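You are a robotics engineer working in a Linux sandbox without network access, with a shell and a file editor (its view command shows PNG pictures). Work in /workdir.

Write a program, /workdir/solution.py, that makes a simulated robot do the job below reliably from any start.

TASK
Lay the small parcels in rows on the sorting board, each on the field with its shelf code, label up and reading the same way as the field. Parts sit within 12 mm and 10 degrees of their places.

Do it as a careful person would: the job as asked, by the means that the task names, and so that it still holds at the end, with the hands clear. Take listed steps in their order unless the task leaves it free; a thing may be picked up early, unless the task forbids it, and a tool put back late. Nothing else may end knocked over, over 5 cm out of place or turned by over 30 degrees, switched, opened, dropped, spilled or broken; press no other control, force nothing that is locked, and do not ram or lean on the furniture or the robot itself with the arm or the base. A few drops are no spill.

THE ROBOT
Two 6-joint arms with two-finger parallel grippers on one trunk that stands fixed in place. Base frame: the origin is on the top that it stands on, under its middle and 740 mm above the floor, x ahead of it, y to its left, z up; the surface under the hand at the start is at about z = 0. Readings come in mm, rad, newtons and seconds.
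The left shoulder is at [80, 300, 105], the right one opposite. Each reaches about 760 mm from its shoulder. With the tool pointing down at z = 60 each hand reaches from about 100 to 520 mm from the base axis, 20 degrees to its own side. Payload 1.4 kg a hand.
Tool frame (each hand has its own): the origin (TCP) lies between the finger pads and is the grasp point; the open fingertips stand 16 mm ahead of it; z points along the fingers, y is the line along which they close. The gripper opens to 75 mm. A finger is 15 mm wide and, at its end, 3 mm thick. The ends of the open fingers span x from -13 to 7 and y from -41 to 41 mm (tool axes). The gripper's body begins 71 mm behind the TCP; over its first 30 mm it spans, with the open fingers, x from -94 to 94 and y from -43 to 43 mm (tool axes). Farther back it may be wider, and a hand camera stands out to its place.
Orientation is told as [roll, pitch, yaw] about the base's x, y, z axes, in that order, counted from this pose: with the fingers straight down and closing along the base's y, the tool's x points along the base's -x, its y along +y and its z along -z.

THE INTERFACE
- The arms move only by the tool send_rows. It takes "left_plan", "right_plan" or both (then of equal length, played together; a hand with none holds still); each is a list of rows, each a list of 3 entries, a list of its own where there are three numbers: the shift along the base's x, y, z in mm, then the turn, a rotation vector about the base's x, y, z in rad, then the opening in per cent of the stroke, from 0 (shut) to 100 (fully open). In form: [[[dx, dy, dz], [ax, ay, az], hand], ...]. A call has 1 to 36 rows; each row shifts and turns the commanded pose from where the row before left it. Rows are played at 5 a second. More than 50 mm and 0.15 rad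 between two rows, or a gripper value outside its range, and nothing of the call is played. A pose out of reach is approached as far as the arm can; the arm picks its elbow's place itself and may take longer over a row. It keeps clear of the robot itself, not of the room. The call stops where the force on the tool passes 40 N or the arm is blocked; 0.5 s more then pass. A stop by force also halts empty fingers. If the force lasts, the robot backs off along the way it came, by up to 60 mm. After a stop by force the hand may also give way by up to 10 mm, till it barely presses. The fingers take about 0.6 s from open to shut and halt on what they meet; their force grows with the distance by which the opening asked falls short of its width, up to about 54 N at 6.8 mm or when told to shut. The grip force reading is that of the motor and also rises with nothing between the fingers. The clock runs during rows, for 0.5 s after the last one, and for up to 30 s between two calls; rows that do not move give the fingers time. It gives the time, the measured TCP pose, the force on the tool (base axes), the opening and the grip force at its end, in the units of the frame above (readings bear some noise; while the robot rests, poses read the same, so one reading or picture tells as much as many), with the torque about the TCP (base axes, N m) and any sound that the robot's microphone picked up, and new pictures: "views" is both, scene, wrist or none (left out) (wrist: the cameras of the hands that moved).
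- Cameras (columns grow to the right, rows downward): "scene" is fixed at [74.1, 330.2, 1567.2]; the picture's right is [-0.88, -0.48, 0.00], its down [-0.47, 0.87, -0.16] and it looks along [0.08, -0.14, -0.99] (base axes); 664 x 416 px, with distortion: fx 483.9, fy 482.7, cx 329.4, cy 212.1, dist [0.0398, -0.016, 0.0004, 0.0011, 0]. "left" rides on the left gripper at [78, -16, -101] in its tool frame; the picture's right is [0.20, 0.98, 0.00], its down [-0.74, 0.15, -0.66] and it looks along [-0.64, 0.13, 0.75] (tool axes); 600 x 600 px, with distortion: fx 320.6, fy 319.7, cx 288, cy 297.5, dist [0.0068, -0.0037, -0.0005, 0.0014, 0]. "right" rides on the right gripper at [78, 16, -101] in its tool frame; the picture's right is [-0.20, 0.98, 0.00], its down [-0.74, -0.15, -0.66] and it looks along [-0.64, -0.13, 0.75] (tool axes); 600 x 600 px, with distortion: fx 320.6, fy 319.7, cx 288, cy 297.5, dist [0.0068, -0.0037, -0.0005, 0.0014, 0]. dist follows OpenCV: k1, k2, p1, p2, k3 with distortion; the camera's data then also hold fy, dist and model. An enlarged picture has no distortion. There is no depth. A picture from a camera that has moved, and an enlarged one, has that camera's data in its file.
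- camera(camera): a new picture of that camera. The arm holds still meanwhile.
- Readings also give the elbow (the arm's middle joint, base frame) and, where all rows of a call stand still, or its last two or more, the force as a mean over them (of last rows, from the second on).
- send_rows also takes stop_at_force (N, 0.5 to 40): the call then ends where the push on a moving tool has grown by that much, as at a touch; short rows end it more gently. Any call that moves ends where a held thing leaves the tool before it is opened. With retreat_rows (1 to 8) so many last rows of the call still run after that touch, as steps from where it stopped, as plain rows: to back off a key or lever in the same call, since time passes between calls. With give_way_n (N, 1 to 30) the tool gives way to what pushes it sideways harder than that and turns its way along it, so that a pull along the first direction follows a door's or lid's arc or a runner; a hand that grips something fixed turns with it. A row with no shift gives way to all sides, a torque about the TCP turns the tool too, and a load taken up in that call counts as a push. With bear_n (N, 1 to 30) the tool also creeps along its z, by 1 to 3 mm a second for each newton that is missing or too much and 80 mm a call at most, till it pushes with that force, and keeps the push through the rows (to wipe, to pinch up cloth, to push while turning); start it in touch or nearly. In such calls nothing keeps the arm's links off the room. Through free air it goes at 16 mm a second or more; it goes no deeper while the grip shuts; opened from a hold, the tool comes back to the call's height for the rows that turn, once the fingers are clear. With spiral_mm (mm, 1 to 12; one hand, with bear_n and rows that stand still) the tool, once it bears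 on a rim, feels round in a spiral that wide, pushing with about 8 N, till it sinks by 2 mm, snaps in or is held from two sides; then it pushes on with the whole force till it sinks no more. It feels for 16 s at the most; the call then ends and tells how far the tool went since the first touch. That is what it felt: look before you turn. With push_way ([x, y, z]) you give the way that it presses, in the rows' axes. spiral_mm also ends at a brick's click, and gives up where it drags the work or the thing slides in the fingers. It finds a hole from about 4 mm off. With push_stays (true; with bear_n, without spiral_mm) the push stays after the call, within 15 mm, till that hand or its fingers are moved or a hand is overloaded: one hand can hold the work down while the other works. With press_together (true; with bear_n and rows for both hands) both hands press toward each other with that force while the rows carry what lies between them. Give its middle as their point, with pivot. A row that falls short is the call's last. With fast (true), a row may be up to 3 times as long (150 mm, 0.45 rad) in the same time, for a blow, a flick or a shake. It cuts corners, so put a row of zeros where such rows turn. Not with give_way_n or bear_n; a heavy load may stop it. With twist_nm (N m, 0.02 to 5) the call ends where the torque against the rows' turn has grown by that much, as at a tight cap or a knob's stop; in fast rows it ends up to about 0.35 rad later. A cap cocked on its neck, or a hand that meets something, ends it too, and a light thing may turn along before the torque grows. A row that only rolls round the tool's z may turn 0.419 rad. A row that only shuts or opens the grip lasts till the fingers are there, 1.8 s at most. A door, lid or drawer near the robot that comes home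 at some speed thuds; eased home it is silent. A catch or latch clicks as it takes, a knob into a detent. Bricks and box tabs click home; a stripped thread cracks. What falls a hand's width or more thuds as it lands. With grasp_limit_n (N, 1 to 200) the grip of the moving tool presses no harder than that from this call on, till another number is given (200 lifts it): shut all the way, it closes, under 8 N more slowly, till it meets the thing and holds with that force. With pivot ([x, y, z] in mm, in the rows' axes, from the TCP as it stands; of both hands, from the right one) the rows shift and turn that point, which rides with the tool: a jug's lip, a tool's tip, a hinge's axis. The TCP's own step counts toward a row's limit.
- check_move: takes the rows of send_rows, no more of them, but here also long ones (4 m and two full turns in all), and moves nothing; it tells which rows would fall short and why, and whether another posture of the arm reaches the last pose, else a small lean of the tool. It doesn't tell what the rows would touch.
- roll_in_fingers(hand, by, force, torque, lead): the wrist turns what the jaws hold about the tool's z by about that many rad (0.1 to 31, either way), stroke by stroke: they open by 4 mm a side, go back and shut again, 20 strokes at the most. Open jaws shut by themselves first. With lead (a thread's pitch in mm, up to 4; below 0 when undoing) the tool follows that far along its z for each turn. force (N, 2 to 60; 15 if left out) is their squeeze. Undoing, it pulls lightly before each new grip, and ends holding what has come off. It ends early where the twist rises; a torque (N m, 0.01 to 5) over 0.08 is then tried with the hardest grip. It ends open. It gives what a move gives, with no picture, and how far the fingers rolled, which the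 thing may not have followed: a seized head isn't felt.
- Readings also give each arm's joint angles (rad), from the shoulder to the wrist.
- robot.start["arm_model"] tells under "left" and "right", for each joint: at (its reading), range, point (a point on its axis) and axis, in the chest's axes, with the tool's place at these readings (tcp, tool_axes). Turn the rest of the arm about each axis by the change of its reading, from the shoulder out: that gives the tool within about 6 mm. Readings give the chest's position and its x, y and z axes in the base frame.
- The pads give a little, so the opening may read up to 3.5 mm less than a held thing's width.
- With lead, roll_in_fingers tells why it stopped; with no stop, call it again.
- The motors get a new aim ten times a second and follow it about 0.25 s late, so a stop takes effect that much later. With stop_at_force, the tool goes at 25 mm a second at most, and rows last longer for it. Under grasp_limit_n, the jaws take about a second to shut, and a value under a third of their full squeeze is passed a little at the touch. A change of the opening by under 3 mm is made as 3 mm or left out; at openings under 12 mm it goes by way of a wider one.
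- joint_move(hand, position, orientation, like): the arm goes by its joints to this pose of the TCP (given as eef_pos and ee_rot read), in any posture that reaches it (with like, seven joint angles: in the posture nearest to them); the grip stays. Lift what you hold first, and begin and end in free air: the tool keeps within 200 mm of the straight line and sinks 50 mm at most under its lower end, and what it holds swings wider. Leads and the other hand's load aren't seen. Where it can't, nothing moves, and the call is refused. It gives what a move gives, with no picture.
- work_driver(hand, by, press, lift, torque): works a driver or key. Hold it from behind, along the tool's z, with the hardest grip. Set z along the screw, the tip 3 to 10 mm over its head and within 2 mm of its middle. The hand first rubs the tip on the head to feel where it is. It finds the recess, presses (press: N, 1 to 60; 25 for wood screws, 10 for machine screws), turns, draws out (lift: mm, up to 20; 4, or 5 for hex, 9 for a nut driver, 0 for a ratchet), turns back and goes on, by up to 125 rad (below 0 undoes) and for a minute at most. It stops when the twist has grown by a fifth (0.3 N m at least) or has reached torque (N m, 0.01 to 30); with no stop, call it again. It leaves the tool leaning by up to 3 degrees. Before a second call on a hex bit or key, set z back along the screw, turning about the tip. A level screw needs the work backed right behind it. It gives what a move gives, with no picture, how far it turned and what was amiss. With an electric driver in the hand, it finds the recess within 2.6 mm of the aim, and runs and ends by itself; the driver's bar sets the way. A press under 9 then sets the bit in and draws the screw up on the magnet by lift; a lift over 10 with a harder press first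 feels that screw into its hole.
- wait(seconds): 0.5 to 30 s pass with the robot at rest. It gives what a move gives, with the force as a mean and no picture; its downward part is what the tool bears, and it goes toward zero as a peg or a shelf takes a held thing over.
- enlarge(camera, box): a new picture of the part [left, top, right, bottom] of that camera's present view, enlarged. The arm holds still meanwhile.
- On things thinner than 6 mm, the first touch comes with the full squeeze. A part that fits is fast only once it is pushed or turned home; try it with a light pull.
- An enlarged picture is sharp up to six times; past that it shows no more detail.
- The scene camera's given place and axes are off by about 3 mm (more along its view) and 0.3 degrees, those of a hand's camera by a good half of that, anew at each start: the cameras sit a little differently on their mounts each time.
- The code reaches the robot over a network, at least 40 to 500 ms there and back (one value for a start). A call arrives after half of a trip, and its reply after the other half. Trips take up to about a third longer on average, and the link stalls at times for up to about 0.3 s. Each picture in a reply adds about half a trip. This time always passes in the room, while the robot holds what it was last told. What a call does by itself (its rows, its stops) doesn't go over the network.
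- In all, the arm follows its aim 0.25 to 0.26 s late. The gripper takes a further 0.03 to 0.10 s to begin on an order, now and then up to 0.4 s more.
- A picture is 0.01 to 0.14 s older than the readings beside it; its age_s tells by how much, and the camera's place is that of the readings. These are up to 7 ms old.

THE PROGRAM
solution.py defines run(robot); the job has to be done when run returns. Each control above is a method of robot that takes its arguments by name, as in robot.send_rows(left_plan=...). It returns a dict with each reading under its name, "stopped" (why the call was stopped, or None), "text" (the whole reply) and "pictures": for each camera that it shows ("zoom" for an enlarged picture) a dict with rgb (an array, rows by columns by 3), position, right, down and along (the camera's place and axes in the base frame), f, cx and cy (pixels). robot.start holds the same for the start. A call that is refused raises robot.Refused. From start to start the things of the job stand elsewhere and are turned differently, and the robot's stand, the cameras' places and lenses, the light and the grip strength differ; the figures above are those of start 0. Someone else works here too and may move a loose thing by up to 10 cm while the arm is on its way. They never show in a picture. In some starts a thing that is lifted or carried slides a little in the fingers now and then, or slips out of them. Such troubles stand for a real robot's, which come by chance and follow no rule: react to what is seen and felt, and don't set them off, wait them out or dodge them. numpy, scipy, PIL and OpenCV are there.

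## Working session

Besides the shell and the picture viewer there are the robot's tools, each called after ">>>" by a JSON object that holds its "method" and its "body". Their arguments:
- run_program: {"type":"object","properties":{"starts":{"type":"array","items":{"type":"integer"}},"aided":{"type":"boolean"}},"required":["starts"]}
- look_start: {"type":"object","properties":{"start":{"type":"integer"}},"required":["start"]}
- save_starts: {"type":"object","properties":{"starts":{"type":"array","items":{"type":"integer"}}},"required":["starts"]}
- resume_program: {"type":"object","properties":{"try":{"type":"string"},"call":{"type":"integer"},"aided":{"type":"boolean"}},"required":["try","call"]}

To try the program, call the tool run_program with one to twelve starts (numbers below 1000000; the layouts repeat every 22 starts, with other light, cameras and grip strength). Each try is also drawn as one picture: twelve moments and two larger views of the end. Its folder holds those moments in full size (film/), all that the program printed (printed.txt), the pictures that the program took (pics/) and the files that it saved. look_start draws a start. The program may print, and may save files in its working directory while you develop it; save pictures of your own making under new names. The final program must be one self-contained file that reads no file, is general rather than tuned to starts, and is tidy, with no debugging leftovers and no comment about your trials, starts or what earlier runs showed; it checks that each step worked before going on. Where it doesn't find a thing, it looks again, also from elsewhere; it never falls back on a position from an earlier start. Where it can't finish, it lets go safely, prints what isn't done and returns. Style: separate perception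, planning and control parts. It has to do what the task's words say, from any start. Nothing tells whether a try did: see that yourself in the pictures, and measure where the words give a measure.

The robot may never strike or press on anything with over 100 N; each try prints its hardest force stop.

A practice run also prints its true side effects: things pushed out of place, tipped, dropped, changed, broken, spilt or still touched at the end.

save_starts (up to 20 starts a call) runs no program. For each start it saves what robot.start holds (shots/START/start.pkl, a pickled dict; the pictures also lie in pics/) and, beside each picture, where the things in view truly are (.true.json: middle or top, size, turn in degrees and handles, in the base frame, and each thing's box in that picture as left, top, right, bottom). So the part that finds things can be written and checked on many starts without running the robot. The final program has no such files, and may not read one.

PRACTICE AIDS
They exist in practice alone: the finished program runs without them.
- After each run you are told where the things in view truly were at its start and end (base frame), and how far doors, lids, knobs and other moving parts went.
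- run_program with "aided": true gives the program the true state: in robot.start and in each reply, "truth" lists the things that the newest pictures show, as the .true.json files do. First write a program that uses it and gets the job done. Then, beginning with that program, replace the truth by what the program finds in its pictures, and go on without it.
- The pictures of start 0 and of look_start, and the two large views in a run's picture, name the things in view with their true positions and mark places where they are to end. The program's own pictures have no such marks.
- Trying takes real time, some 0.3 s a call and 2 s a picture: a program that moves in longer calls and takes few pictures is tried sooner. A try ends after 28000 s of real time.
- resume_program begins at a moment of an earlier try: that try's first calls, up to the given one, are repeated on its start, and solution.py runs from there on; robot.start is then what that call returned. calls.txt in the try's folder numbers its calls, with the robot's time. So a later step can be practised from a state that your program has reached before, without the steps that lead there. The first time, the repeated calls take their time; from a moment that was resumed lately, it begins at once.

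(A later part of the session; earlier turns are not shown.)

```bash
cd /workdir; cat src/30_labels.py src/40_scene.py; cat tmp/q4.py tmp/q5.py
```

```text
# ======================================================================================
# Perception: labels
# ======================================================================================

LABEL_SHARE = 0.8


def paperness(rgb):
    """Log brightness that is high only for white."""
    return log_colour(rgb.min(-1))


def paper_edge(view, frame, length, paper):
    """Offset, slope and clearness of the paper's edge that runs roughly along the frame's x, unless it is hidden."""
    sheet = Sheet.covering(frame @ shift(y=-3), length, 18, 0.25)
    rgb, seen = view.sample(sheet.points())
    if seen.mean() < 0.8:
        return 0.0, 0.0, np.inf
    off = cv2.GaussianBlur(log_colour(rgb), (0, 0), 3, sigmaY=1.0) - paper(sheet.points())
    white = np.exp(-(np.abs(off).max(-1) + np.ptp(off, axis=-1)) ** 2 / 0.4 ** 2)
    columns, rows = np.arange(0, sheet.shape[1], 3), np.arange(sheet.shape[0])
    slopes = np.linspace(-0.06, 0.06, 25)
    where = np.round(rows[:, None] - slopes[:, None, None] * (columns - columns.mean())).astype(int)
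    profiles = white[np.clip(where, 0, rows[-1]), columns].mean(-1)
    rises = blur(np.gradient(profiles, axis=1), 1.0) / sheet.pitch
    best = rises.max(1).argmax()
    outermost = np.argmax(profiles[best] > 0.78 * profiles[best].max())
    first = max(outermost - 6, 0)
    row = first + rises[best, first:outermost + 3].argmax()
    return sheet.local((0, row))[1] - 3, slopes[best], rises[best, row]


def paper_colour(view, pose, size):
    """A function that gives the colour which a label's blank paper has at points, shadows included."""
    def terms(points):
        x, y = np.moveaxis(np.clip(apply(inverse(pose), points)[..., :2] / size, -0.6, 0.6), -1, 0)
        return np.stack([np.ones_like(x), x, y, y * y], -1)

    points = Sheet.covering(pose, *(size - 4), 1.0).points()
    colour = log_colour(view.sample(points)[0])
    blank = cv2.morphologyEx(colour.mean(-1), cv2.MORPH_BLACKHAT, disc(6)) < 0.08
    design, colour, trust = terms(points[blank]), colour[blank], np.ones((blank.sum(), 1))
    for _ in range(4):
        weights = np.linalg.lstsq(design * trust, colour * trust, rcond=None)[0]
        trust = 1 / (1 + (np.abs(colour - design @ weights).max(1, keepdims=True) / 0.05) ** 2)
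    return lambda where: terms(where) @ weights


def sharpen_label(view, pose, size):
    """Fits a rough label rectangle to the paper's edges. Returns its pose, size and weakest edge."""
    paper = paper_colour(view, pose, size)
    for _ in range(2):
        halves, lengths = np.tile(size[::-1], 2) / 2, np.tile(size, 2) - 4
        offsets, slopes, strengths = np.transpose([
            paper_edge(view, pose @ turn("z", k * np.pi / 2) @ shift(y=halves[k]), lengths[k], paper) for k in range(4)])
        top, left, bottom, right = halves + offsets
        pose = pose @ level((right - left) / 2, (top - bottom) / 2, 0, np.average(slopes, weights=lengths ** 2))
        size = np.maximum([left + right, top + bottom], 12.0)
    return pose, size, strengths.min()


def bright_rectangles(sheet, image, seen):
    """Label-sized shapes that stand out at some threshold: how well each fills its rectangle, and that rectangle."""
    closed = cv2.morphologyEx(image * seen, cv2.MORPH_CLOSE, disc(1))
    for threshold in np.arange(*np.percentile(image[seen], (40, 99.9)), 0.035):
        bright = morph(closed > threshold, cv2.MORPH_OPEN, 1).astype(np.uint8)
        for contour in cv2.findContours(bright, cv2.RETR_CCOMP, cv2.CHAIN_APPROX_SIMPLE)[0]:
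            area = cv2.contourArea(contour) * sheet.pitch ** 2
            if 1300 < area < 6500:
                pose, size = sheet.frame_of(cv2.minAreaRect(contour))
                if 28 < size[0] < 58 and 56 < size[1] < 112 and area > 0.75 * size.prod():
                    yield area / size.prod(), pose, size


def find_labels(view, sheet, hints=()):
    """Poses and sizes of the white, printed rectangles in the sheet's plane; which end is up is open."""
    rgb, seen = view.sample(sheet.points().astype(np.float32))
    if not seen.any():
        return []
    rgb = blur(rgb, 0.6)
    paper, colour = paperness(rgb), log_colour(blur(rgb, 0.7))
    inked = (cv2.morphologyEx(paper, cv2.MORPH_BLACKHAT, disc(3 / sheet.pitch)) > 0.35).astype(np.float32)
    cool = colour[..., 2] - colour[..., 0]
    cool_paper = paper + 2.5 * np.minimum(cool, np.median(cool[seen & (paper >= np.percentile(paper[seen], 99))]) + 0.15)
    rough = [found for image in (paper, cool_paper) for found in bright_rectangles(sheet, image, seen)]
    tried, sharp, labels = [], [], []
    for pose, size in [found[1:] for found in sorted(rough, key=lambda found: -found[0])] + list(hints):
        if all(gap(pose, other)[0] + np.abs(size - extent).max() > 6 for other, extent in tried):
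            tried.append((pose, size))
            if 0.035 < sheet.sample(inked, Sheet.covering(pose, *(size - 5), 1.0).points()).mean() < 0.4:
                sharp.append(sharpen_label(view, pose, size))
    # A bar code makes as clear an edge as the paper's end, so of the clear rectangles the longest goes first.
    for pose, size, strength in sorted(sharp, key=lambda found: -min(found[2], 0.5) - found[1][1] / 280):
        if strength > 0.04 and 1.55 < size[1] / size[0] < 2.6 and all(gap(pose, other)[0] > 25 for other, _ in labels):
            labels.append((pose, size))
    return [(pose, size) for pose, size in labels if view.sample(Sheet.covering(pose, *(size + (5, 16)), 1.5).points())[1].mean() > 0.97]


def label_pattern(view, pose, size):
    return Pattern(*view.sample(Sheet.covering(pose, *(size + 4), 0.75).points(), view.shade), 0.75)


def label_scores(view, pose, size, codes):
    """Turns the label's pose upright by what reads best, and gives the scores of the codes."""
    readings = []
    for upright in (pose, pose @ turn("z", np.pi)):
        rgb, _ = view.sample(Sheet.covering(upright, *(size - 1), READ_PITCH).points())
        readings.append((upright, read_label(rgb, codes)))
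    return max(readings, key=lambda reading: max(reading[1].values()))


def print_share(view, usable, frame, size):
    """The share of a face that is dark print on white ground, or None if too little of it shows."""
    rgb, seen = view.sample(Sheet.covering(frame, *size, 0.5).points(), usable=usable)
    if seen.mean() < 0.35:
        return None
    rgb = blur(rgb, 0.8)
    white = np.ptp(log_colour(cv2.morphologyEx(rgb, cv2.MORPH_CLOSE, disc(7))), axis=-1) < 0.45
    return float((white & (cv2.morphologyEx(log_colour(rgb.mean(-1)), cv2.MORPH_BLACKHAT, disc(7)) > 0.3))[seen].mean())


# ======================================================================================
# Perception: the scene
# ======================================================================================

USUAL_HEIGHT, TALLEST = 42.0, 56.0
# How far a label may be from where it is expected: across, along, up, and about these three axes.
FROM_AFAR = (8, 8, 0.05, 0.001, 0.001, 0.1)
FROM_NEAR = (8, 8, 10, 0.1, 0.1, 0.1)
IN_HAND = (2.5, 10, 8, 0.2, 0.06, 0.05)
LABEL_SCALES = (4, 2.5, 1.5)
PRINT_SHARE, LEAST_READING = 0.075, 20.0


def rim_points(size):
    """Points round a box at half its height and at its foot, in its frame."""
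    across, along = np.linspace(-0.5, 0.5, 3), np.linspace(-0.5, 0.5, 6)
    return np.array(list(itertools.product(across, along, (-0.5, -0.95)))) * size


def spacing(box, other):
    """How far apart two boxes are when seen from above."""
    a, b = (Box(level(*box.pose[:2, 3], 50, yaw_of(box.pose)), np.r_[box.size[:2], 100]) for box in (box, other))
    return min(p.distance(apply(q.pose, rim_points(q.size) * (1, 1, 0.5))).min() for p, q in ((a, b), (b, a)))


@dataclass(eq=False)
class Parcel:
    """A parcel. The frame of its box is that of the label, if one shows on top."""
    box: Box
    label: Pattern = None
    readings: list = field(default_factory=list)
    eye: np.ndarray = None      # Where the label was seen from, for as long as its height is a guess.
    sized: bool = False         # The label's size and the parcel's height have been measured.
    perched: bool = False       # It may lie on something or lean on it.
    printed: bool = False       # There is print on top, though no label was made out.
    faced: bool = False         # It is known that a label which doesn't show on top isn't toward -x either.
    suspected: bool = False     # Only an outline seen from afar speaks for it.
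    checked: bool = False       # The label's extent has been measured from straight above.
    code: str = None
    failures: int = 0

    @property
    def bulk(self):
        """The room that it may take up."""
        ceiling = 2 * TALLEST if self.perched else TALLEST if self.eye is not None else 0.0
        extra = max(ceiling - self.box.size[2], 0.0)
        return Box(self.box.pose @ shift(z=extra), self.box.size + (0, 0, extra))

    @property
    def label_size(self):
        return np.array(self.label.shade.shape[::-1]) * self.label.pitch - 4

    def slid(self, pose, rise):
        """The pose, moved up along the line on which the label was seen."""
        sight = self.eye - pose[:3, 3]
        return shift(*sight * rise / sight[2]) @ pose

    def read(self, view, usable, codes):
        """Adds a reading of the label if all of it shows."""
        rgb, seen = view.sample(Sheet.covering(self.box.pose, *(self.label_size - 2), READ_PITCH).points(), usable=usable)
        if seen.all():
            self.readings.append(read_label(rgb, codes))

    def find_label(self, view, usable, spread):
        """The best fit of the label near where it is expected."""
        starts = [self.box.pose]
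        if self.perched and self.eye is not None and spread is FROM_NEAR:
            tilts = [np.eye(4)] + [turn(axis, angle) for axis in "xy" for angle in (-0.45, 0.45)]
            starts += [self.slid(self.box.pose, rise) @ tilt for rise in (18, 42) for tilt in tilts]
        elif spread is IN_HAND:
            starts += [shift(z=-slide) @ self.box.pose for slide in (10, 20)]
        fit = self.label.fit(view, usable, self.box.pose, spread, LABEL_SCALES)
        for start in starts:
            if fit.agreement < 0.8:
                other = self.label.fit(view, usable, self.label.search(view, usable, start, 30), spread, LABEL_SCALES)
                fit = max(fit, other, key=lambda option: option.agreement ** 2 * option.area)
        return fit

    def check_label(self, view):
        """Measures the label anew in a view from above, since shade or a slanting view may have cut it short."""
        for pose, size in find_labels(view, Sheet.covering(self.box.pose, 110, 190, 0.75)):
            across, along, _ = apply(inverse(self.box.pose), pose[:3, 3])
            if abs(across) < 5 and abs(along) < 20:
                self.box.pose, self.box.size[1] = self.box.pose @ shift(across, along), size[1] / LABEL_SHARE
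                self.label, self.checked = label_pattern(view, self.box.pose, size), True

    def triangulate(self, pose, eye):
        """Corrects the label's scale, and the pose found with it, by the two lines of sight."""
        apart = (self.box.pose[:3, 3] - self.eye) - (pose[:3, 3] - eye)
        scale = float(np.clip((eye - self.eye) @ apart / (apart @ apart), 0.8, 1.25))
        self.label = replace(self.label, pitch=self.label.pitch * scale)
        self.box.size[:2] *= scale
        return shift(*(scale - 1) * (pose[:3, 3] - eye)) @ pose


class Scene:
    """What is known of the board and the parcels, in the frame in which the scene camera sees them."""

    def __init__(self, board):
        self.board, self.ground, self.overview = board, None, None
        self.parcels, self.lost, self.refuted = [], [], []
        self.fixtures = TRUNK + FOOTINGS + [board.rail]

    @property
    def missing(self):
        """How many more fields there are than parcels, suspected ones included."""
        return len(self.board.fields) - len(self.parcels)

    def doubts(self, pose):
        """How often a close look has shown nothing at this place."""
        return sum(gap(pose, other)[0] < 12 for other in self.refuted)

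    def drop_suspects(self):
        """Keeps only the parcels that are certain, and gives how many are then missing."""
        self.parcels = [parcel for parcel in self.parcels if not parcel.suspected]
        return self.missing

    def others(self, parcel):
        return [other.box for other in self.parcels if other is not parcel]

    def lose(self, parcel):
        """Takes a parcel off the table's list, but remembers its label."""
        self.parcels.remove(parcel)
        if parcel.sized and parcel.label is not None:
            self.lost.append(parcel)

    def regain(self, parcel):
        self.lost = [other for other in self.lost if other is not parcel]
        self.parcels.append(parcel)

    def touches(self, parcel):
        return min(spacing(parcel.box, other) for other in self.others(parcel) + [self.board.rail]) < 2

    def visible(self, view, parcel):
        """The view's usable mask, less what may stand before a parcel."""
        distance = np.linalg.norm(parcel.box.pose[:2, 3] - view.eye[:2])
        top = parcel.box.corners()[:, 2].max()
        return view.without([box for box in self.others(parcel) + self.fixtures if box.pose[2, 3] > top - 3
                             and np.linalg.norm(box.pose[:2, 3] - view.eye[:2]) < distance and spacing(box, parcel.box) > 0], 0)

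    def follow(self, view, parcel, near):
        """Finds a labelled parcel again. Gives True, False if it has gone, or None if the view can't tell."""
        fit = parcel.find_label(view, self.visible(view, parcel), FROM_NEAR if near else FROM_AFAR)
        share = fit.area / parcel.label.area
        if share < 0.5 or fit.agreement < 0.68:
            return False if share > 0.8 and (fit.agreement < 0.5 or not near) else None
        pose = fit.pose
        if near and parcel.eye is not None and (parcel.sized or np.linalg.norm(view.eye - parcel.eye) > 60):
            pose = pose if parcel.sized else parcel.triangulate(pose, view.eye)
            parcel.eye = None
        flat = tilt_of(pose) < 0.07
        parcel.box.pose = level(*pose[:3, 3], yaw_of(pose)) if flat else pose
        if near and parcel.eye is None:
            if not parcel.sized or (flat and not self.touches(parcel)):
                parcel.box.size[2] = np.clip(pose[2, 3] - self.board.floor_at(pose), 20, TALLEST + 4)
            parcel.sized, parcel.perched = True, False
        return True

    def recognise(self, view, pose, size, scores):
        """The lost parcel whose label this is, put where it shows, or None."""
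        for parcel in self.lost:
            alike = np.abs(size / parcel.label_size - 1).min() < 0.06
            if alike and scores.get(parcel.code, 0) > max(scores.values()) - 3:
                parcel.eye = view.eye.copy()
                parcel.box.pose = parcel.slid(pose, self.board.floor_at(pose) + parcel.box.size[2] - pose[2, 3])
                return parcel
        return None

    def is_known(self, view, pose):
        """Whether the line of sight to a label meets the top of a parcel whose label is known."""
        pixel = view.project(pose[:3, 3])
        return any(np.all(np.abs(apply(inverse(box.pose), view.on_plane(pixel, box.pose[2, 3]))[:2]) < box.size[:2] / 2)
                   for box in (parcel.box for parcel in self.parcels if parcel.label is not None))

    def adopt_labels(self, view, sheet, hints=()):
        """Makes parcels of the new labels that show on the sheet; they replace parcels without one at their place."""
        for pose, size in find_labels(view, sheet, hints):
            sight = view.eye - pose[:3, 3]
            if np.hypot(*sight[:2]) > 1.2 * sight[2] or self.is_known(view, pose) or self.doubts(pose) > 1:
                continue
            pose, scores = label_scores(view, pose, size, list(self.board.fields))
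            if max(scores.values()) < LEAST_READING:
                continue
            under = [parcel for parcel in self.parcels if parcel.label is None and parcel.box.distance(pose[:3, 3]) < 12]
            if (found := self.recognise(view, pose, size, scores)) is None:
                box = Box(pose, np.r_[size / LABEL_SHARE, pose[2, 3] - self.board.floor_at(pose)])
                sized = any(parcel.sized and abs(parcel.box.pose[2, 3] - pose[2, 3]) < 1 for parcel in under)
                found = Parcel(box, label_pattern(view, pose, size), [scores], None if sized else view.eye.copy(), sized,
                               checked=view is self.overview)
            self.parcels = [parcel for parcel in self.parcels if parcel not in under]
            self.regain(found)

    def outline(self, view):
        return Outline.of(view, view.without(self.fixtures, 4), self.ground)

    def survey(self, view):
        """Takes in a view of the whole table from above."""
        self.overview, blanks = view, [parcel for parcel in self.parcels if parcel.label is None]
        self.parcels = [parcel for parcel in self.parcels if parcel.label is not None]
        gone = [parcel for parcel in self.parcels if self.follow(view, parcel, False) is False]
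        for parcel in gone:
            self.lose(parcel)
        stayed = list(self.parcels)
        for parcel in stayed:
            if parcel.eye is None and not parcel.checked and tilt_of(parcel.box.pose) < 0.01:
                parcel.check_label(view)
        self.adopt_labels(view, replace(SURVEY_SHEET, pose=shift(z=USUAL_HEIGHT) @ SURVEY_SHEET.pose))
        new = [parcel for parcel in self.parcels if parcel not in stayed]
        for parcel in gone:
            covers = [other for other in self.parcels if other.sized and spacing(parcel.box, other.box) < 0]
            if covers and parcel not in new and self.missing > 0:
                self.regain(parcel)
        if self.ground is None:
            self.ground = Ground(view, self.board, self.others(None) + TRUNK + FOOTINGS)
        if self.missing > 0:
            for box in self.outline(view).less([parcel.bulk for parcel in self.parcels], 5).boxes(self.ground):
                before = [parcel.failures for parcel in blanks if gap(parcel.box.pose, box.pose)[0] < 30]
                if self.doubts(box.pose) < 2:
                    self.parcels.append(Parcel(box, suspected=True, failures=max(before + [self.doubts(box.pose)])))
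        for parcel in new:
            parcel.perched = self.touches(parcel)
        self.assign()

    def search(self, view, spot):
        """Takes in a hand camera's view of the table round a spot."""
        self.adopt_labels(view, Sheet.covering(spot, 300, 300, 0.75))
        boxes = self.outline(view).less([parcel.bulk for parcel in self.parcels], 8).boxes(self.ground)
        self.parcels += [Parcel(box, suspected=True) for box in boxes if gap(box.pose, spot)[0] < 120 and not self.doubts(box.pose)]
        self.assign()

    def examine(self, view, parcel):
        """Looks closely for a parcel. Gives the parcel that is there now, if any."""
        if parcel.label is not None:
            seen = self.follow(view, parcel, True)
            if seen and len(parcel.readings) < 3:
                parcel.read(view, self.visible(view, parcel), list(self.board.fields))
        elif found := self.uncover(view, parcel):
            return found
        else:
            seen = self.trace(view, parcel)
            if seen and parcel.printed and (found := self.uncover(view, parcel, [(parcel.box.pose, LABEL_SHARE * parcel.box.size[:2])])):
                return found
        if seen is False:
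            self.refuted.append(parcel.box.pose)
            self.lose(parcel)
        return parcel if seen else None

    def uncover(self, view, parcel, hints=()):
        """The parcel that takes this one's place because a label shows on its top, or None."""
        known = list(self.parcels)
        self.adopt_labels(view, Sheet.covering(parcel.box.pose, 200, 220, 0.75), hints)
        new = [other for other in self.parcels if other not in known and parcel not in self.parcels]
        return min(new, key=lambda other: gap(other.box.pose, parcel.box.pose)[0], default=None)

    def trace(self, view, parcel):
        """Fits a parcel to its outline. Gives True, False if it isn't there, or None if the view can't tell."""
        outline = self.outline(view).less(self.others(parcel), 3)
        box = outline.fit(parcel.box, (2, 3, 1.5), self.ground)
        support, shown = outline.support(box)
        if shown < 0.3 or support < 0.35 * shown:
            return False if shown > 0.5 and support < 0.15 * shown else None
        share = print_share(view, self.visible(view, parcel), box.pose, 0.55 * box.size[:2])
        parcel.box, parcel.suspected, parcel.printed = box, False, share is not None and share > PRINT_SHARE
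        return True

    def find_face(self, view, parcel):
        """Tells from the long side of a parcel that shows which way its label faces, and turns its frame that way."""
        box = parcel.box
        if apply(inverse(box.pose), view.eye)[0] < 0:
            box.pose = box.pose @ turn("z", np.pi)
        face = box.pose @ shift(x=box.size[0] / 2, z=-box.size[2] / 2) @ turn("y", np.pi / 2)
        before = [other for other in self.others(parcel) + self.fixtures if apply(inverse(face), other.corners())[:, 2].max() > 10]
        share = print_share(view, view.without(before, 0), face, (0.6 * box.size[2], 0.7 * box.size[1]))
        parcel.faced = True
        if share is not None and share < PRINT_SHARE:
            box.pose = box.pose @ turn("z", np.pi)

    def assign(self):
        """Gives each label the code that makes all of them read best together. Once all are found, suspects go."""
        codes = list(self.board.fields)
        labelled = [parcel for parcel in self.parcels if parcel.label is not None]
        scores = [[sum(reading[code] for reading in parcel.readings) for code in codes] for parcel in labelled]
        for parcel in labelled:
            parcel.code = None
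        if labelled:
            for row, column in zip(*linear_sum_assignment(scores, maximize=True)):
                labelled[row].code = codes[column]
        if sum(not parcel.suspected for parcel in self.parcels) >= len(codes):
            self.drop_suspects()

    def place_of(self, parcel):
        return self.board.fields[parcel.code] @ shift(z=parcel.box.size[2])

    def is_placed(self, parcel, distance=7.0, angle=0.1):
        if parcel.code is None or parcel.eye is not None:
            return False
        step = difference(parcel.box.pose, self.place_of(parcel))
        return np.linalg.norm(step[:2]) < distance and np.linalg.norm(step[3:]) < angle and abs(step[2]) < 9


import sys; sys.path.insert(0,'/workdir/dev')
from t_plan2 import *
np.set_printoptions(precision=3,suppress=True,linewidth=200)
sc,yc=make(17); p=[p for p in sc.parcels if p.k==2][0]; sc.parcels=[p]
for dx in (0,-5,5,10):
  p.box.pose=level(152+dx,321,54,np.radians(-172))
  pl=Planner(sc,{s:Calibration(s) for s in SIDES})
  for k in range(5):
    t=time.time(); m=pl.move_for(p,'place',2,None)
    if m is None: print('none'); break
    tool=p.box.pose@m.grasp
    over=pl.reachable(m.side,shift(z=40)@tool); up=pl.climb(m.side,tool,None)
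    print(dx,m.side,m.purpose,'cost %.1f'%m.cost,m.grasp[:3,3].round(1),'tilt %.0f'%np.degrees(tilt_of(tool@DOWN)),'closing',m.grasp[:3,1].round(2),'room',pl.room(m.side,np.array([tool,over]+up[1:])),'t %.1f'%(time.time()-t))
    pl.failed[m.side].append(tool)
import sys; sys.path.insert(0,'/workdir/dev')
from t_stress import *
import _all as A
view,truth=raw_view('014_149')
sheet=Sheet.covering(level(394.6,225.6,42,np.radians(8.8)),110,190,0.75)
old=A.sharpen_label
def sl(v,p,s):
    r=old(v,p,s); print(apply(inverse(sheet.pose),p[:3,3]).round(1),s.round(1),'->',apply(inverse(sheet.pose),r[0][:3,3]).round(1),r[1].round(1),round(r[2],2)); return r
A.sharpen_label=sl
print([(p[:3,3],s) for p,s in A.find_labels(view,sheet)])
big=Sheet.covering(sheet.pose,110,190,0.25)
cv2.imwrite('/workdir/tmp/a.png',view.sample(big.points())[0][...,::-1])
```

```bash
cd /workdir; cat dev/t_plan2.py; cat dev/load.py dev/ed.py dev/build.sh; python3 tmp/q4.py
```

```text
import sys; sys.path.insert(0,'/workdir/dev')
from load import *
import json,types
CODES=[f'{a}-{b}' for a in (8,11) for b in range(1,7)]
def things(st):
    import glob
    out=[t for t in json.load(open(f'/workdir/shots/{st}/pics/000_scene.true.json'))['things'] if 'parcel' in t['name']]
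    return out
SIZES=[(52,108,50),(50,104,42),(46,88,54),(54,100,36),(48,110,46),(52,92,40),(48,98,33),(54,106,45),(46,102,38),(50,86,48),(52,96,31),(47,94,43)]
LEFT={0,2,4,6,7,10}
def make(st,flip=0):
    tr=things(st); ps=[]
    for t in tr:
        k=int(np.argmin([np.abs(np.array(s)-t['size']).sum() for s in SIZES])); t['k']=k
    yl=min(t['centre'][1] for t in tr if t['k'] in LEFT); yr=max(t['centre'][1] for t in tr if t['k'] not in LEFT)
    yc=(yl+yr)/2
    fields={c:level(240+140*(k//6),yc-177.5+71*(k%6),5,np.pi/2) for k,c in enumerate(CODES)}
    mid=level(319,yc,5,np.pi/2)
    b=Board(Box(mid,np.array([440,290,5.])),Box(mid@shift(y=150,z=17),np.array([440,14,22.])),fields)
    sc=Scene(b); sc.ground=types.SimpleNamespace(table=Box(level(200,yc,0,0),np.array([600,1200,40.])))
    for t in tr:
        w,l,h=SIZES[t['k']]
        if t['tilt']: p=Parcel(Box(level(*t['centre'][:2],w,np.radians(np.random.RandomState(st+t['k']).uniform(-25,25)+90+180*flip)),np.array([h,l,w],float)),faced=True)
        else: p=Parcel(Box(level(*t['centre'][:2],h,np.radians(t['yaw'])),np.array([w,l,h],float)),label=1,code=CODES[t['k']])
        p.k=t['k']; sc.parcels.append(p)
    return sc,yc
if __name__=='__main__':
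  for st in map(int,sys.argv[1:]):
    sc,yc=make(st,st%2); pl=Planner(sc,{s:Calibration(s) for s in SIDES}); arm=None; cur=None; out=[]; t0=time.time()
    for n in range(40):
        pend=[p for p in sc.parcels if not sc.is_placed(p)]
        c=pl.next_move([p for p in pend if p is cur and (p.label is None or all(q.label is not None for q in pend))],arm) or pl.next_move(pend,arm) or pl.clearing_move(pend,arm)
        if c is None: break
        p,aim,m=c
        cur,arm=p,m.side
        if aim=='clear': p.failures+=1; cur=None
        out.append(f"{CODES[p.k]}{m.side[0].upper()}{m.purpose[0]}{np.degrees(tilt_of(m.grasp@DOWN)):.0f}/{m.cost:.0f}")
        if m.purpose=='tip':
            p.box=landed(Box(m.goal,p.box.size),sc.board); p.label=1; p.code=CODES[p.k]
        else: p.box.pose=m.goal
    print(st,'yc',yc,len(sc.parcels),'moves',len(out),'left',[(CODES[p.k],p.box.pose[:2,3].round(),round(np.degrees(yaw_of(p.box.pose)))) for p in sc.parcels if not sc.is_placed(p)],'t %.0f'%(time.time()-t0),' '.join(out),flush=True)
import glob, pickle, sys, time
src=''.join(open(f).read() for f in sorted(glob.glob('/workdir/src/*.py')))
open('/workdir/tmp/_all.py','w').write(src)
sys.path.insert(0,'/workdir/tmp'); sys.path.insert(0,'/workdir/dev')
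from _all import *
from mont import mont
LOGS={0:'/workdir/runs/005_start0/log.pkl',**{s:f'/workdir/runs/007_start{s}/log.pkl' for s in (2,5,10,15)}}
def survey(st):
    log=pickle.load(open(LOGS[st],'rb'))
    ov=[View.of(r['pictures']['scene']) for t,r in log if t=='scene'][0]
    tiles=[View.of(r['pictures']['zoom']) for t,r in log if t=='zoom']
    import json
    tr=[t for t in json.load(open(f'/workdir/shots/{st}/pics/000_scene.true.json'))['things'] if 'parcel' in t['name']]
    return log,ov,overhead_view(ov,tiles,SURVEY_SHEET),tr
def sub(path, old, new, count=1):
    path='/workdir/src/'+path.replace('.py','')+'.py'
    s=open(path).read(); assert old in s,(path,old[:70]); open(path,'w').write(s.replace(old,new,count))
def between(path, a, b, new):
    path='/workdir/src/'+path.replace('.py','')+'.py'
    s=open(path).read(); i=s.index(a); j=s.index(b,i) if b else len(s); open(path,'w').write(s[:i]+new+s[j:])
#!/bin/bash
cd /workdir
if [ "$1" = final ]; then cat src/*.py > solution.py; else cat src/*.py dev/debug.py > solution.py; fi
python3 -c "import ast;ast.parse(open('solution.py').read())" && wc -l solution.py
0 right place cost 35.3 [-9.8 33.5 -0.3] tilt 40 closing [ 0.98 -0.15  0.13] room [0.063 0.051 0.075 0.051 0.054 0.116] t 2.9
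0 left rest cost 39.6 [-12.8 -32.    3.1] tilt 24 closing [0.97 0.   0.24] room [0.058 0.011 0.03  0.011 0.013 0.017 0.026] t 2.9
0 left rest cost 40.7 [-13.9 -32.    3.8] tilt 20 closing [0.94 0.   0.34] room [0.053 0.016 0.032 0.016 0.019 0.024] t 2.9
0 left rest cost 40.9 [-12.9 -11.2   3.4] tilt 22 closing [ 0.84 -0.38  0.38] room [0.053 0.016 0.034 0.016 0.02  0.024] t 2.8
0 right place cost 41.3 [-9.8 33.5 -0.3] tilt 40 closing [ 0.98 -0.15  0.13] room [0.063 0.051 0.075 0.051 0.054 0.116] t 2.9
-5 right place cost 38.8 [-9.2 35.  -1.5] tilt 40 closing [ 0.92 -0.3   0.25] room [0.075 0.087 0.075 0.087 0.089 0.13 ] t 2.7
-5 left rest cost 44.5 [-13.7 -30.    3.9] tilt 20 closing [ 0.92 -0.2   0.34] room [0.055 0.017 0.035 0.017 0.018 0.024] t 2.5
-5 right place cost 44.8 [-9.2 35.  -1.5] tilt 40 closing [ 0.92 -0.3   0.25] room [0.075 0.087 0.075 0.087 0.089 0.13 ] t 3.0
-5 left rest cost 47.8 [-13.9 -30.1   4.5] tilt 28 closing [ 0.94 -0.19  0.27] room [0.058 0.004 0.023 0.004 0.008 0.01 ] t 3.0
-5 left rest cost 50.5 [-13.7 -30.    3.9] tilt 20 closing [ 0.92 -0.2   0.34] room [0.055 0.017 0.035 0.017 0.018 0.024] t 3.0
5 right rest cost 30.2 [ -4.9  32.8 -13.6] tilt 40 closing [ 0.98 -0.15  0.13] room [0.056 0.08  0.067 0.08  0.097 0.116] t 2.6
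5 left rest cost 34.2 [-13.9 -15.    3.8] tilt 22 closing [0.94 0.   0.34] room [0.053 0.008 0.026 0.008 0.014 0.018] t 2.7
5 left rest cost 34.3 [ -9.2 -28.3 -11.7] tilt 20 closing [ 0.92 -0.37 -0.13] room [0.054 0.076 0.076 0.076 0.046 0.044 0.04 ] t 2.7
5 left rest cost 35.2 [ -4.1 -13.1  -7.2] tilt 22 closing [ 0.89 -0.38  0.25] room [ 0.057 -0.002  0.027 -0.002 -0.012  0.001] t 2.5
5 right rest cost 36.2 [ -4.9  32.8 -13.6] tilt 40 closing [ 0.98 -0.15  0.13] room [0.056 0.08  0.067 0.08  0.097 0.116] t 2.7
10 right rest cost 27.5 [ -0.  32. -13.] tilt 40 closing [ 0.98 -0.15  0.13] room [0.056 0.08  0.067 0.08  0.097 0.116] t 2.9
10 left rest cost 28.8 [ -9.1 -15.   -9.4] tilt 28 closing [0.94 0.   0.34] room [0.057 0.021 0.042 0.021 0.012 0.025] t 2.7
10 left rest cost 29.9 [  0.2 -15.   -8.2] tilt 24 closing [ 0.93 -0.37  0.09] room [ 0.052  0.003  0.039  0.003 -0.004  0.019  0.022] t 2.5
10 left rest cost 31.9 [-13.9  -0.    3.8] tilt 20 closing [0.94 0.   0.34] room [0.055 0.018 0.036 0.018 0.023] t 2.8
10 left rest cost 33.3 [-13.9  15.    3.8] tilt 20 closing [-0.94  0.   -0.34] room [0.056 0.018 0.037 0.018 0.023] t 2.7
```

```bash
cd /workdir; cat dev/t_stress.py dev/t_find.py; cat src/00_geometry.py | head -130
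```

```text
"""Survey on recorded first pictures, with extra cast, blur and grain."""
import sys,os; sys.path.insert(0,'/workdir/dev')
from load import *
from rep import full
cv2.setNumThreads(1)
RUNS=[os.path.basename(p)[4:-4] for p in sorted(glob.glob('/workdir/tmp/raw_*.pkl'))]
SZ=dict(zip([f"{a}-{b}" for a in (8, 11) for b in range(1, 7)], [(52,108,50),(50,104,42),(46,88,54),(54,100,36),(48,110,46),(52,92,40),(48,98,33),(54,106,45),(46,102,38),(50,86,48),(52,96,31),(47,94,43)]))
def spoil(rgb,p,rng):
    if p is None: return rgb
    x=rgb.astype(np.float32)*p['gain']
    if p['blur']>0.2: x=blur(x,p['blur'])
    x=x+rng.normal(0,p['noise'],x.shape)
    return np.clip(x,0,255).astype(np.uint8)
def raw_view(run,p=None,seed=0):
    rng=np.random.default_rng(seed)
    start,park,pics=pickle.load(open(f'/workdir/tmp/raw_{run}.pkl','rb'))
    vs=[]
    for name,kw,r in pics:
        pic=next(iter(full(r)['pictures'].values())); pic['rgb']=spoil(pic['rgb'],p,rng); vs.append(View.of(pic))
    view=overhead_view(vs[0],vs[1:],SURVEY_SHEET)
    hidden=TRUNK+[b for s in SIDES for b in arm_boxes(s,np.array(np.delete(park[2][s+'_joint angles'],2) if False else joints_for(s,read_of(park[2],s))))]
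    view.usable=view.without(hidden,0)
    truth={}
    for _,_,r in [start]+pics:
        for t in r.get('truth') or []:
            if 'parcel' in t['name']: truth[min(SZ,key=lambda k:np.abs(np.array(SZ[k])-t['size']).sum())]=t
    return view,truth
def read_of(r,side):
    pose=shift(*r[side+'_eef_pos']); pose[:3,:3]=Rotation.from_euler('xyz',r[side+'_ee_rot']).as_matrix(); return pose@DOWN
def one(a):
    run,seed=a
    rng=np.random.default_rng(seed*1000+RUNS.index(run))
    p=None if seed==0 else dict(gain=np.exp(rng.uniform(-.07,.07,3)+rng.uniform(-.3,.2)),blur=rng.uniform(0,1.0),noise=rng.uniform(0,4))
    view,truth=raw_view(run,p,seed)
    b=find_board(view)
    ps='' if p is None else f"gain {p['gain'].round(2)} blur {p['blur']:.1f} noise {p['noise']:.1f}"
    if b is None: return f'{run} {seed} NO BOARD {ps} fields {len(find_fields(view))}'
    msg=[]
    if list(b.fields)!=['11-%d'%i for i in range(1,7)]+['8-%d'%i for i in range(1,7)]: msg.append(str(list(b.fields)))
    sc=Scene(b); sc.survey(view)
    left=dict(truth)
    for q in sc.parcels:
        k=min(truth,key=lambda k:np.linalg.norm(np.array(truth[k]['centre'][:2])-q.box.pose[:2,3])); t=truth[k]
        d=np.linalg.norm(np.array(t['centre'][:2])-q.box.pose[:2,3])
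        if d>30: msg.append(f"FALSE {'label' if q.label else 'outline'} {q.box.pose[:2,3].round()}"); continue
        left.pop(k,None)
        if q.label is None:
            if k not in('8-4','11-2'): msg.append(f'{k} no label')
        elif q.code!=k: msg.append(f'{k} read {q.code}')
        elif abs(wrap(yaw_of(q.box.pose)-np.radians(t['yaw'])))>0.1: msg.append(f'{k} yaw')
    msg+= [f'{k} missed' for k in left]
    return f"{run} {seed} table {sc.ground.table.size[:2].round()} {'; '.join(msg)}   {ps if msg else ''}"
if __name__=='__main__':
    from multiprocessing import Pool
    with Pool(2) as pool:
        for s in pool.imap(one,[(r,int(s)) for s in sys.argv[1:] for r in RUNS]): print(s,flush=True)
"""Label detection on cached hand views: errors of centre and length, misses, false ones."""
import sys,os; sys.path.insert(0,'/workdir/dev')
from mk_ds import *
from t_stress import SZ
def one(run):
    off,keep=pickle.load(open(f'/workdir/tmp/ds/{run}.pkl','rb')); out=[]
    for d in keep[::STEP]:
        if d['w']<58: continue
        view=view_of(d); tr={k:t for k,t in d['truth'].items()}
        k=min(tr,key=lambda k:np.linalg.norm(np.array(tr[k]['centre'][:2])+off[:2]-d['tool'][:2,3])); t=tr[k]
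        c=np.array(t['centre'])+off
        if np.linalg.norm(c[:2]-d['tool'][:2,3])>100: continue
        top=level(c[0],c[1],c[2]+SZ[k][2]/2,np.radians(t['yaw'])-0)
        sheet=Sheet.covering(top@turn('z',0.05),200,220,0.75); t0=time.time()
        rng=np.random.default_rng(d["n"]); found=find_labels(view,sheet,[(top@level(*rng.normal(0,2.5,2),0,rng.normal(0,.03)),0.8*(np.array(SZ[k][:2])+rng.normal(0,(3,5))))] if len(sys.argv)>1 else ()); dt=time.time()-t0
        mine=[(p,s) for p,s in found if gap(p,top)[0]<30]
        vis=view.sample(Sheet.covering(top,SZ[k][0]*.8,SZ[k][1]*.8,2).points())[1].mean()
        out.append(dict(run=run,n=d['n'],k=k,up=t['tilt']<10,vis=vis,dt=dt,err=None if not mine else apply(inverse(top),mine[0][0][:3,3])[:2],size=None if not mine else mine[0][1],top=top))
    return out
STEP=1
if __name__=='__main__':
    from multiprocessing import Pool
    with Pool(2) as pool: R=sum(pool.map(one,RUNS),[])
    pickle.dump(R,open('/workdir/tmp/find.pkl','wb'))
    print('views',len(R),'time',np.mean([r['dt'] for r in R]))
    print('false',[(r['run'],r['n'],r['k']) for r in R if not r['up'] and r['size'] is not None])
    for k in SZ:
        rs=[r for r in R if r['k']==k and r['up']]; f=[r for r in rs if r['size'] is not None]
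        s=np.array([r['size'] for r in f]); e=np.array([r['err'] for r in f]); m=np.median(s,0)
        print(k,len(f),'of',len(rs),'fully visible',sum(r['vis']==1 for r in rs),'size',m.round(1),'err med',np.median(e,0).round(1),'odd',[(r['run'],r['n'],(r['size']-m).round().tolist()) for r in f if np.abs(r['size']-m).max()>5])
"""Sorts small parcels onto the coded fields of a board, label up and reading like the field.

Parts: geometry, perception (pictures to places), planning (places to moves), control (moves to
rows) and the job that ties them together. Lengths are in mm, angles in rad, poses 4 x 4 matrices.
The frame of anything printed has x to the reader's right, y up the page and z out of the print.
"""
import itertools
import re
from dataclasses import dataclass, field, replace
from functools import cached_property

import cv2
import numpy as np
from scipy.optimize import linear_sum_assignment, minimize
from scipy.spatial.transform import Rotation

# ======================================================================================
# Geometry
# ======================================================================================

SIDES = ("left", "right")
DOWN = np.diag([-1.0, 1.0, -1.0, 1.0])


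def shift(x=0.0, y=0.0, z=0.0):
    pose = np.eye(4)
    pose[:3, 3] = x, y, z
    return pose


def turn(axis, angle):
    """The pose, or the poses, turned about an axis."""
    i, j = {"x": (1, 2), "y": (2, 0), "z": (0, 1)}[axis]
    pose = np.zeros(np.shape(angle) + (4, 4)) + np.eye(4)
    pose[..., i, i] = pose[..., j, j] = np.cos(angle)
    pose[..., j, i] = np.sin(angle)
    pose[..., i, j] = -pose[..., j, i]
    return pose


def level(x, y, z, yaw):
    return shift(x, y, z) @ turn("z", yaw)


def inverse(pose):
    out = np.eye(4)
    out[:3, :3] = pose[:3, :3].T
    out[:3, 3] = -pose[:3, :3].T @ pose[:3, 3]
    return out


def apply(pose, points):
    return np.asarray(points) @ pose[:3, :3].T + pose[:3, 3]


def apply_each(poses, points):
    return points @ poses[:, :3, :3].transpose(0, 2, 1) + poses[:, None, :3, 3]


def from_step(step):
    """Pose of a six-vector: a shift followed by a rotation vector."""
    pose = shift(*step[:3])
    pose[:3, :3] = Rotation.from_rotvec(step[3:]).as_matrix()
    return pose


def to_step(pose):
    return np.r_[pose[:3, 3], Rotation.from_matrix(pose[:3, :3]).as_rotvec()]


def difference(start, goal):
    """Shift and rotation vector, both in base axes, that lead from one pose to another."""
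    rotation = Rotation.from_matrix(goal[:3, :3] @ start[:3, :3].T).as_rotvec()
    return np.r_[goal[:3, 3] - start[:3, 3], rotation]


def moved(pose, step):
    out = pose.copy()
    out[:3, 3] += step[:3]
    out[:3, :3] = Rotation.from_rotvec(step[3:]).as_matrix() @ pose[:3, :3]
    return out


def gap(a, b):
    """Distance and angle between two poses."""
    step = difference(a, b)
    return np.linalg.norm(step[:3]), np.linalg.norm(step[3:])


def yaw_of(pose):
    return np.arctan2(pose[1, 0] - pose[0, 1], pose[0, 0] + pose[1, 1])


def tilt_of(pose):
    return np.arccos(np.clip(pose[2, 2], -1, 1))


def wrap(angle, period=2 * np.pi):
    return (angle + period / 2) % period - period / 2


CORNERS = np.array(list(itertools.product((-0.5, 0.5), (-0.5, 0.5), (-1.0, 0.0))))
EDGES = [(a, b) for a, b in itertools.combinations(range(8), 2) if a ^ b in (1, 2, 4)]


@dataclass(eq=False)
class Box:
    """A cuboid, given by the pose of the middle of its top and its size along that pose's axes."""
    pose: np.ndarray
    size: np.ndarray

    def corners(self, margin=0.0):
        return apply(self.pose @ shift(z=margin), CORNERS * (self.size + 2 * margin))

    def distance(self, points):
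        """Signed distance of points from the surface."""
        local = apply(inverse(self.pose), points)
        local[..., 2] += self.size[2] / 2
        excess = np.abs(local) - self.size / 2
        return np.linalg.norm(np.maximum(excess, 0), axis=-1) + np.minimum(excess.max(-1), 0)
```

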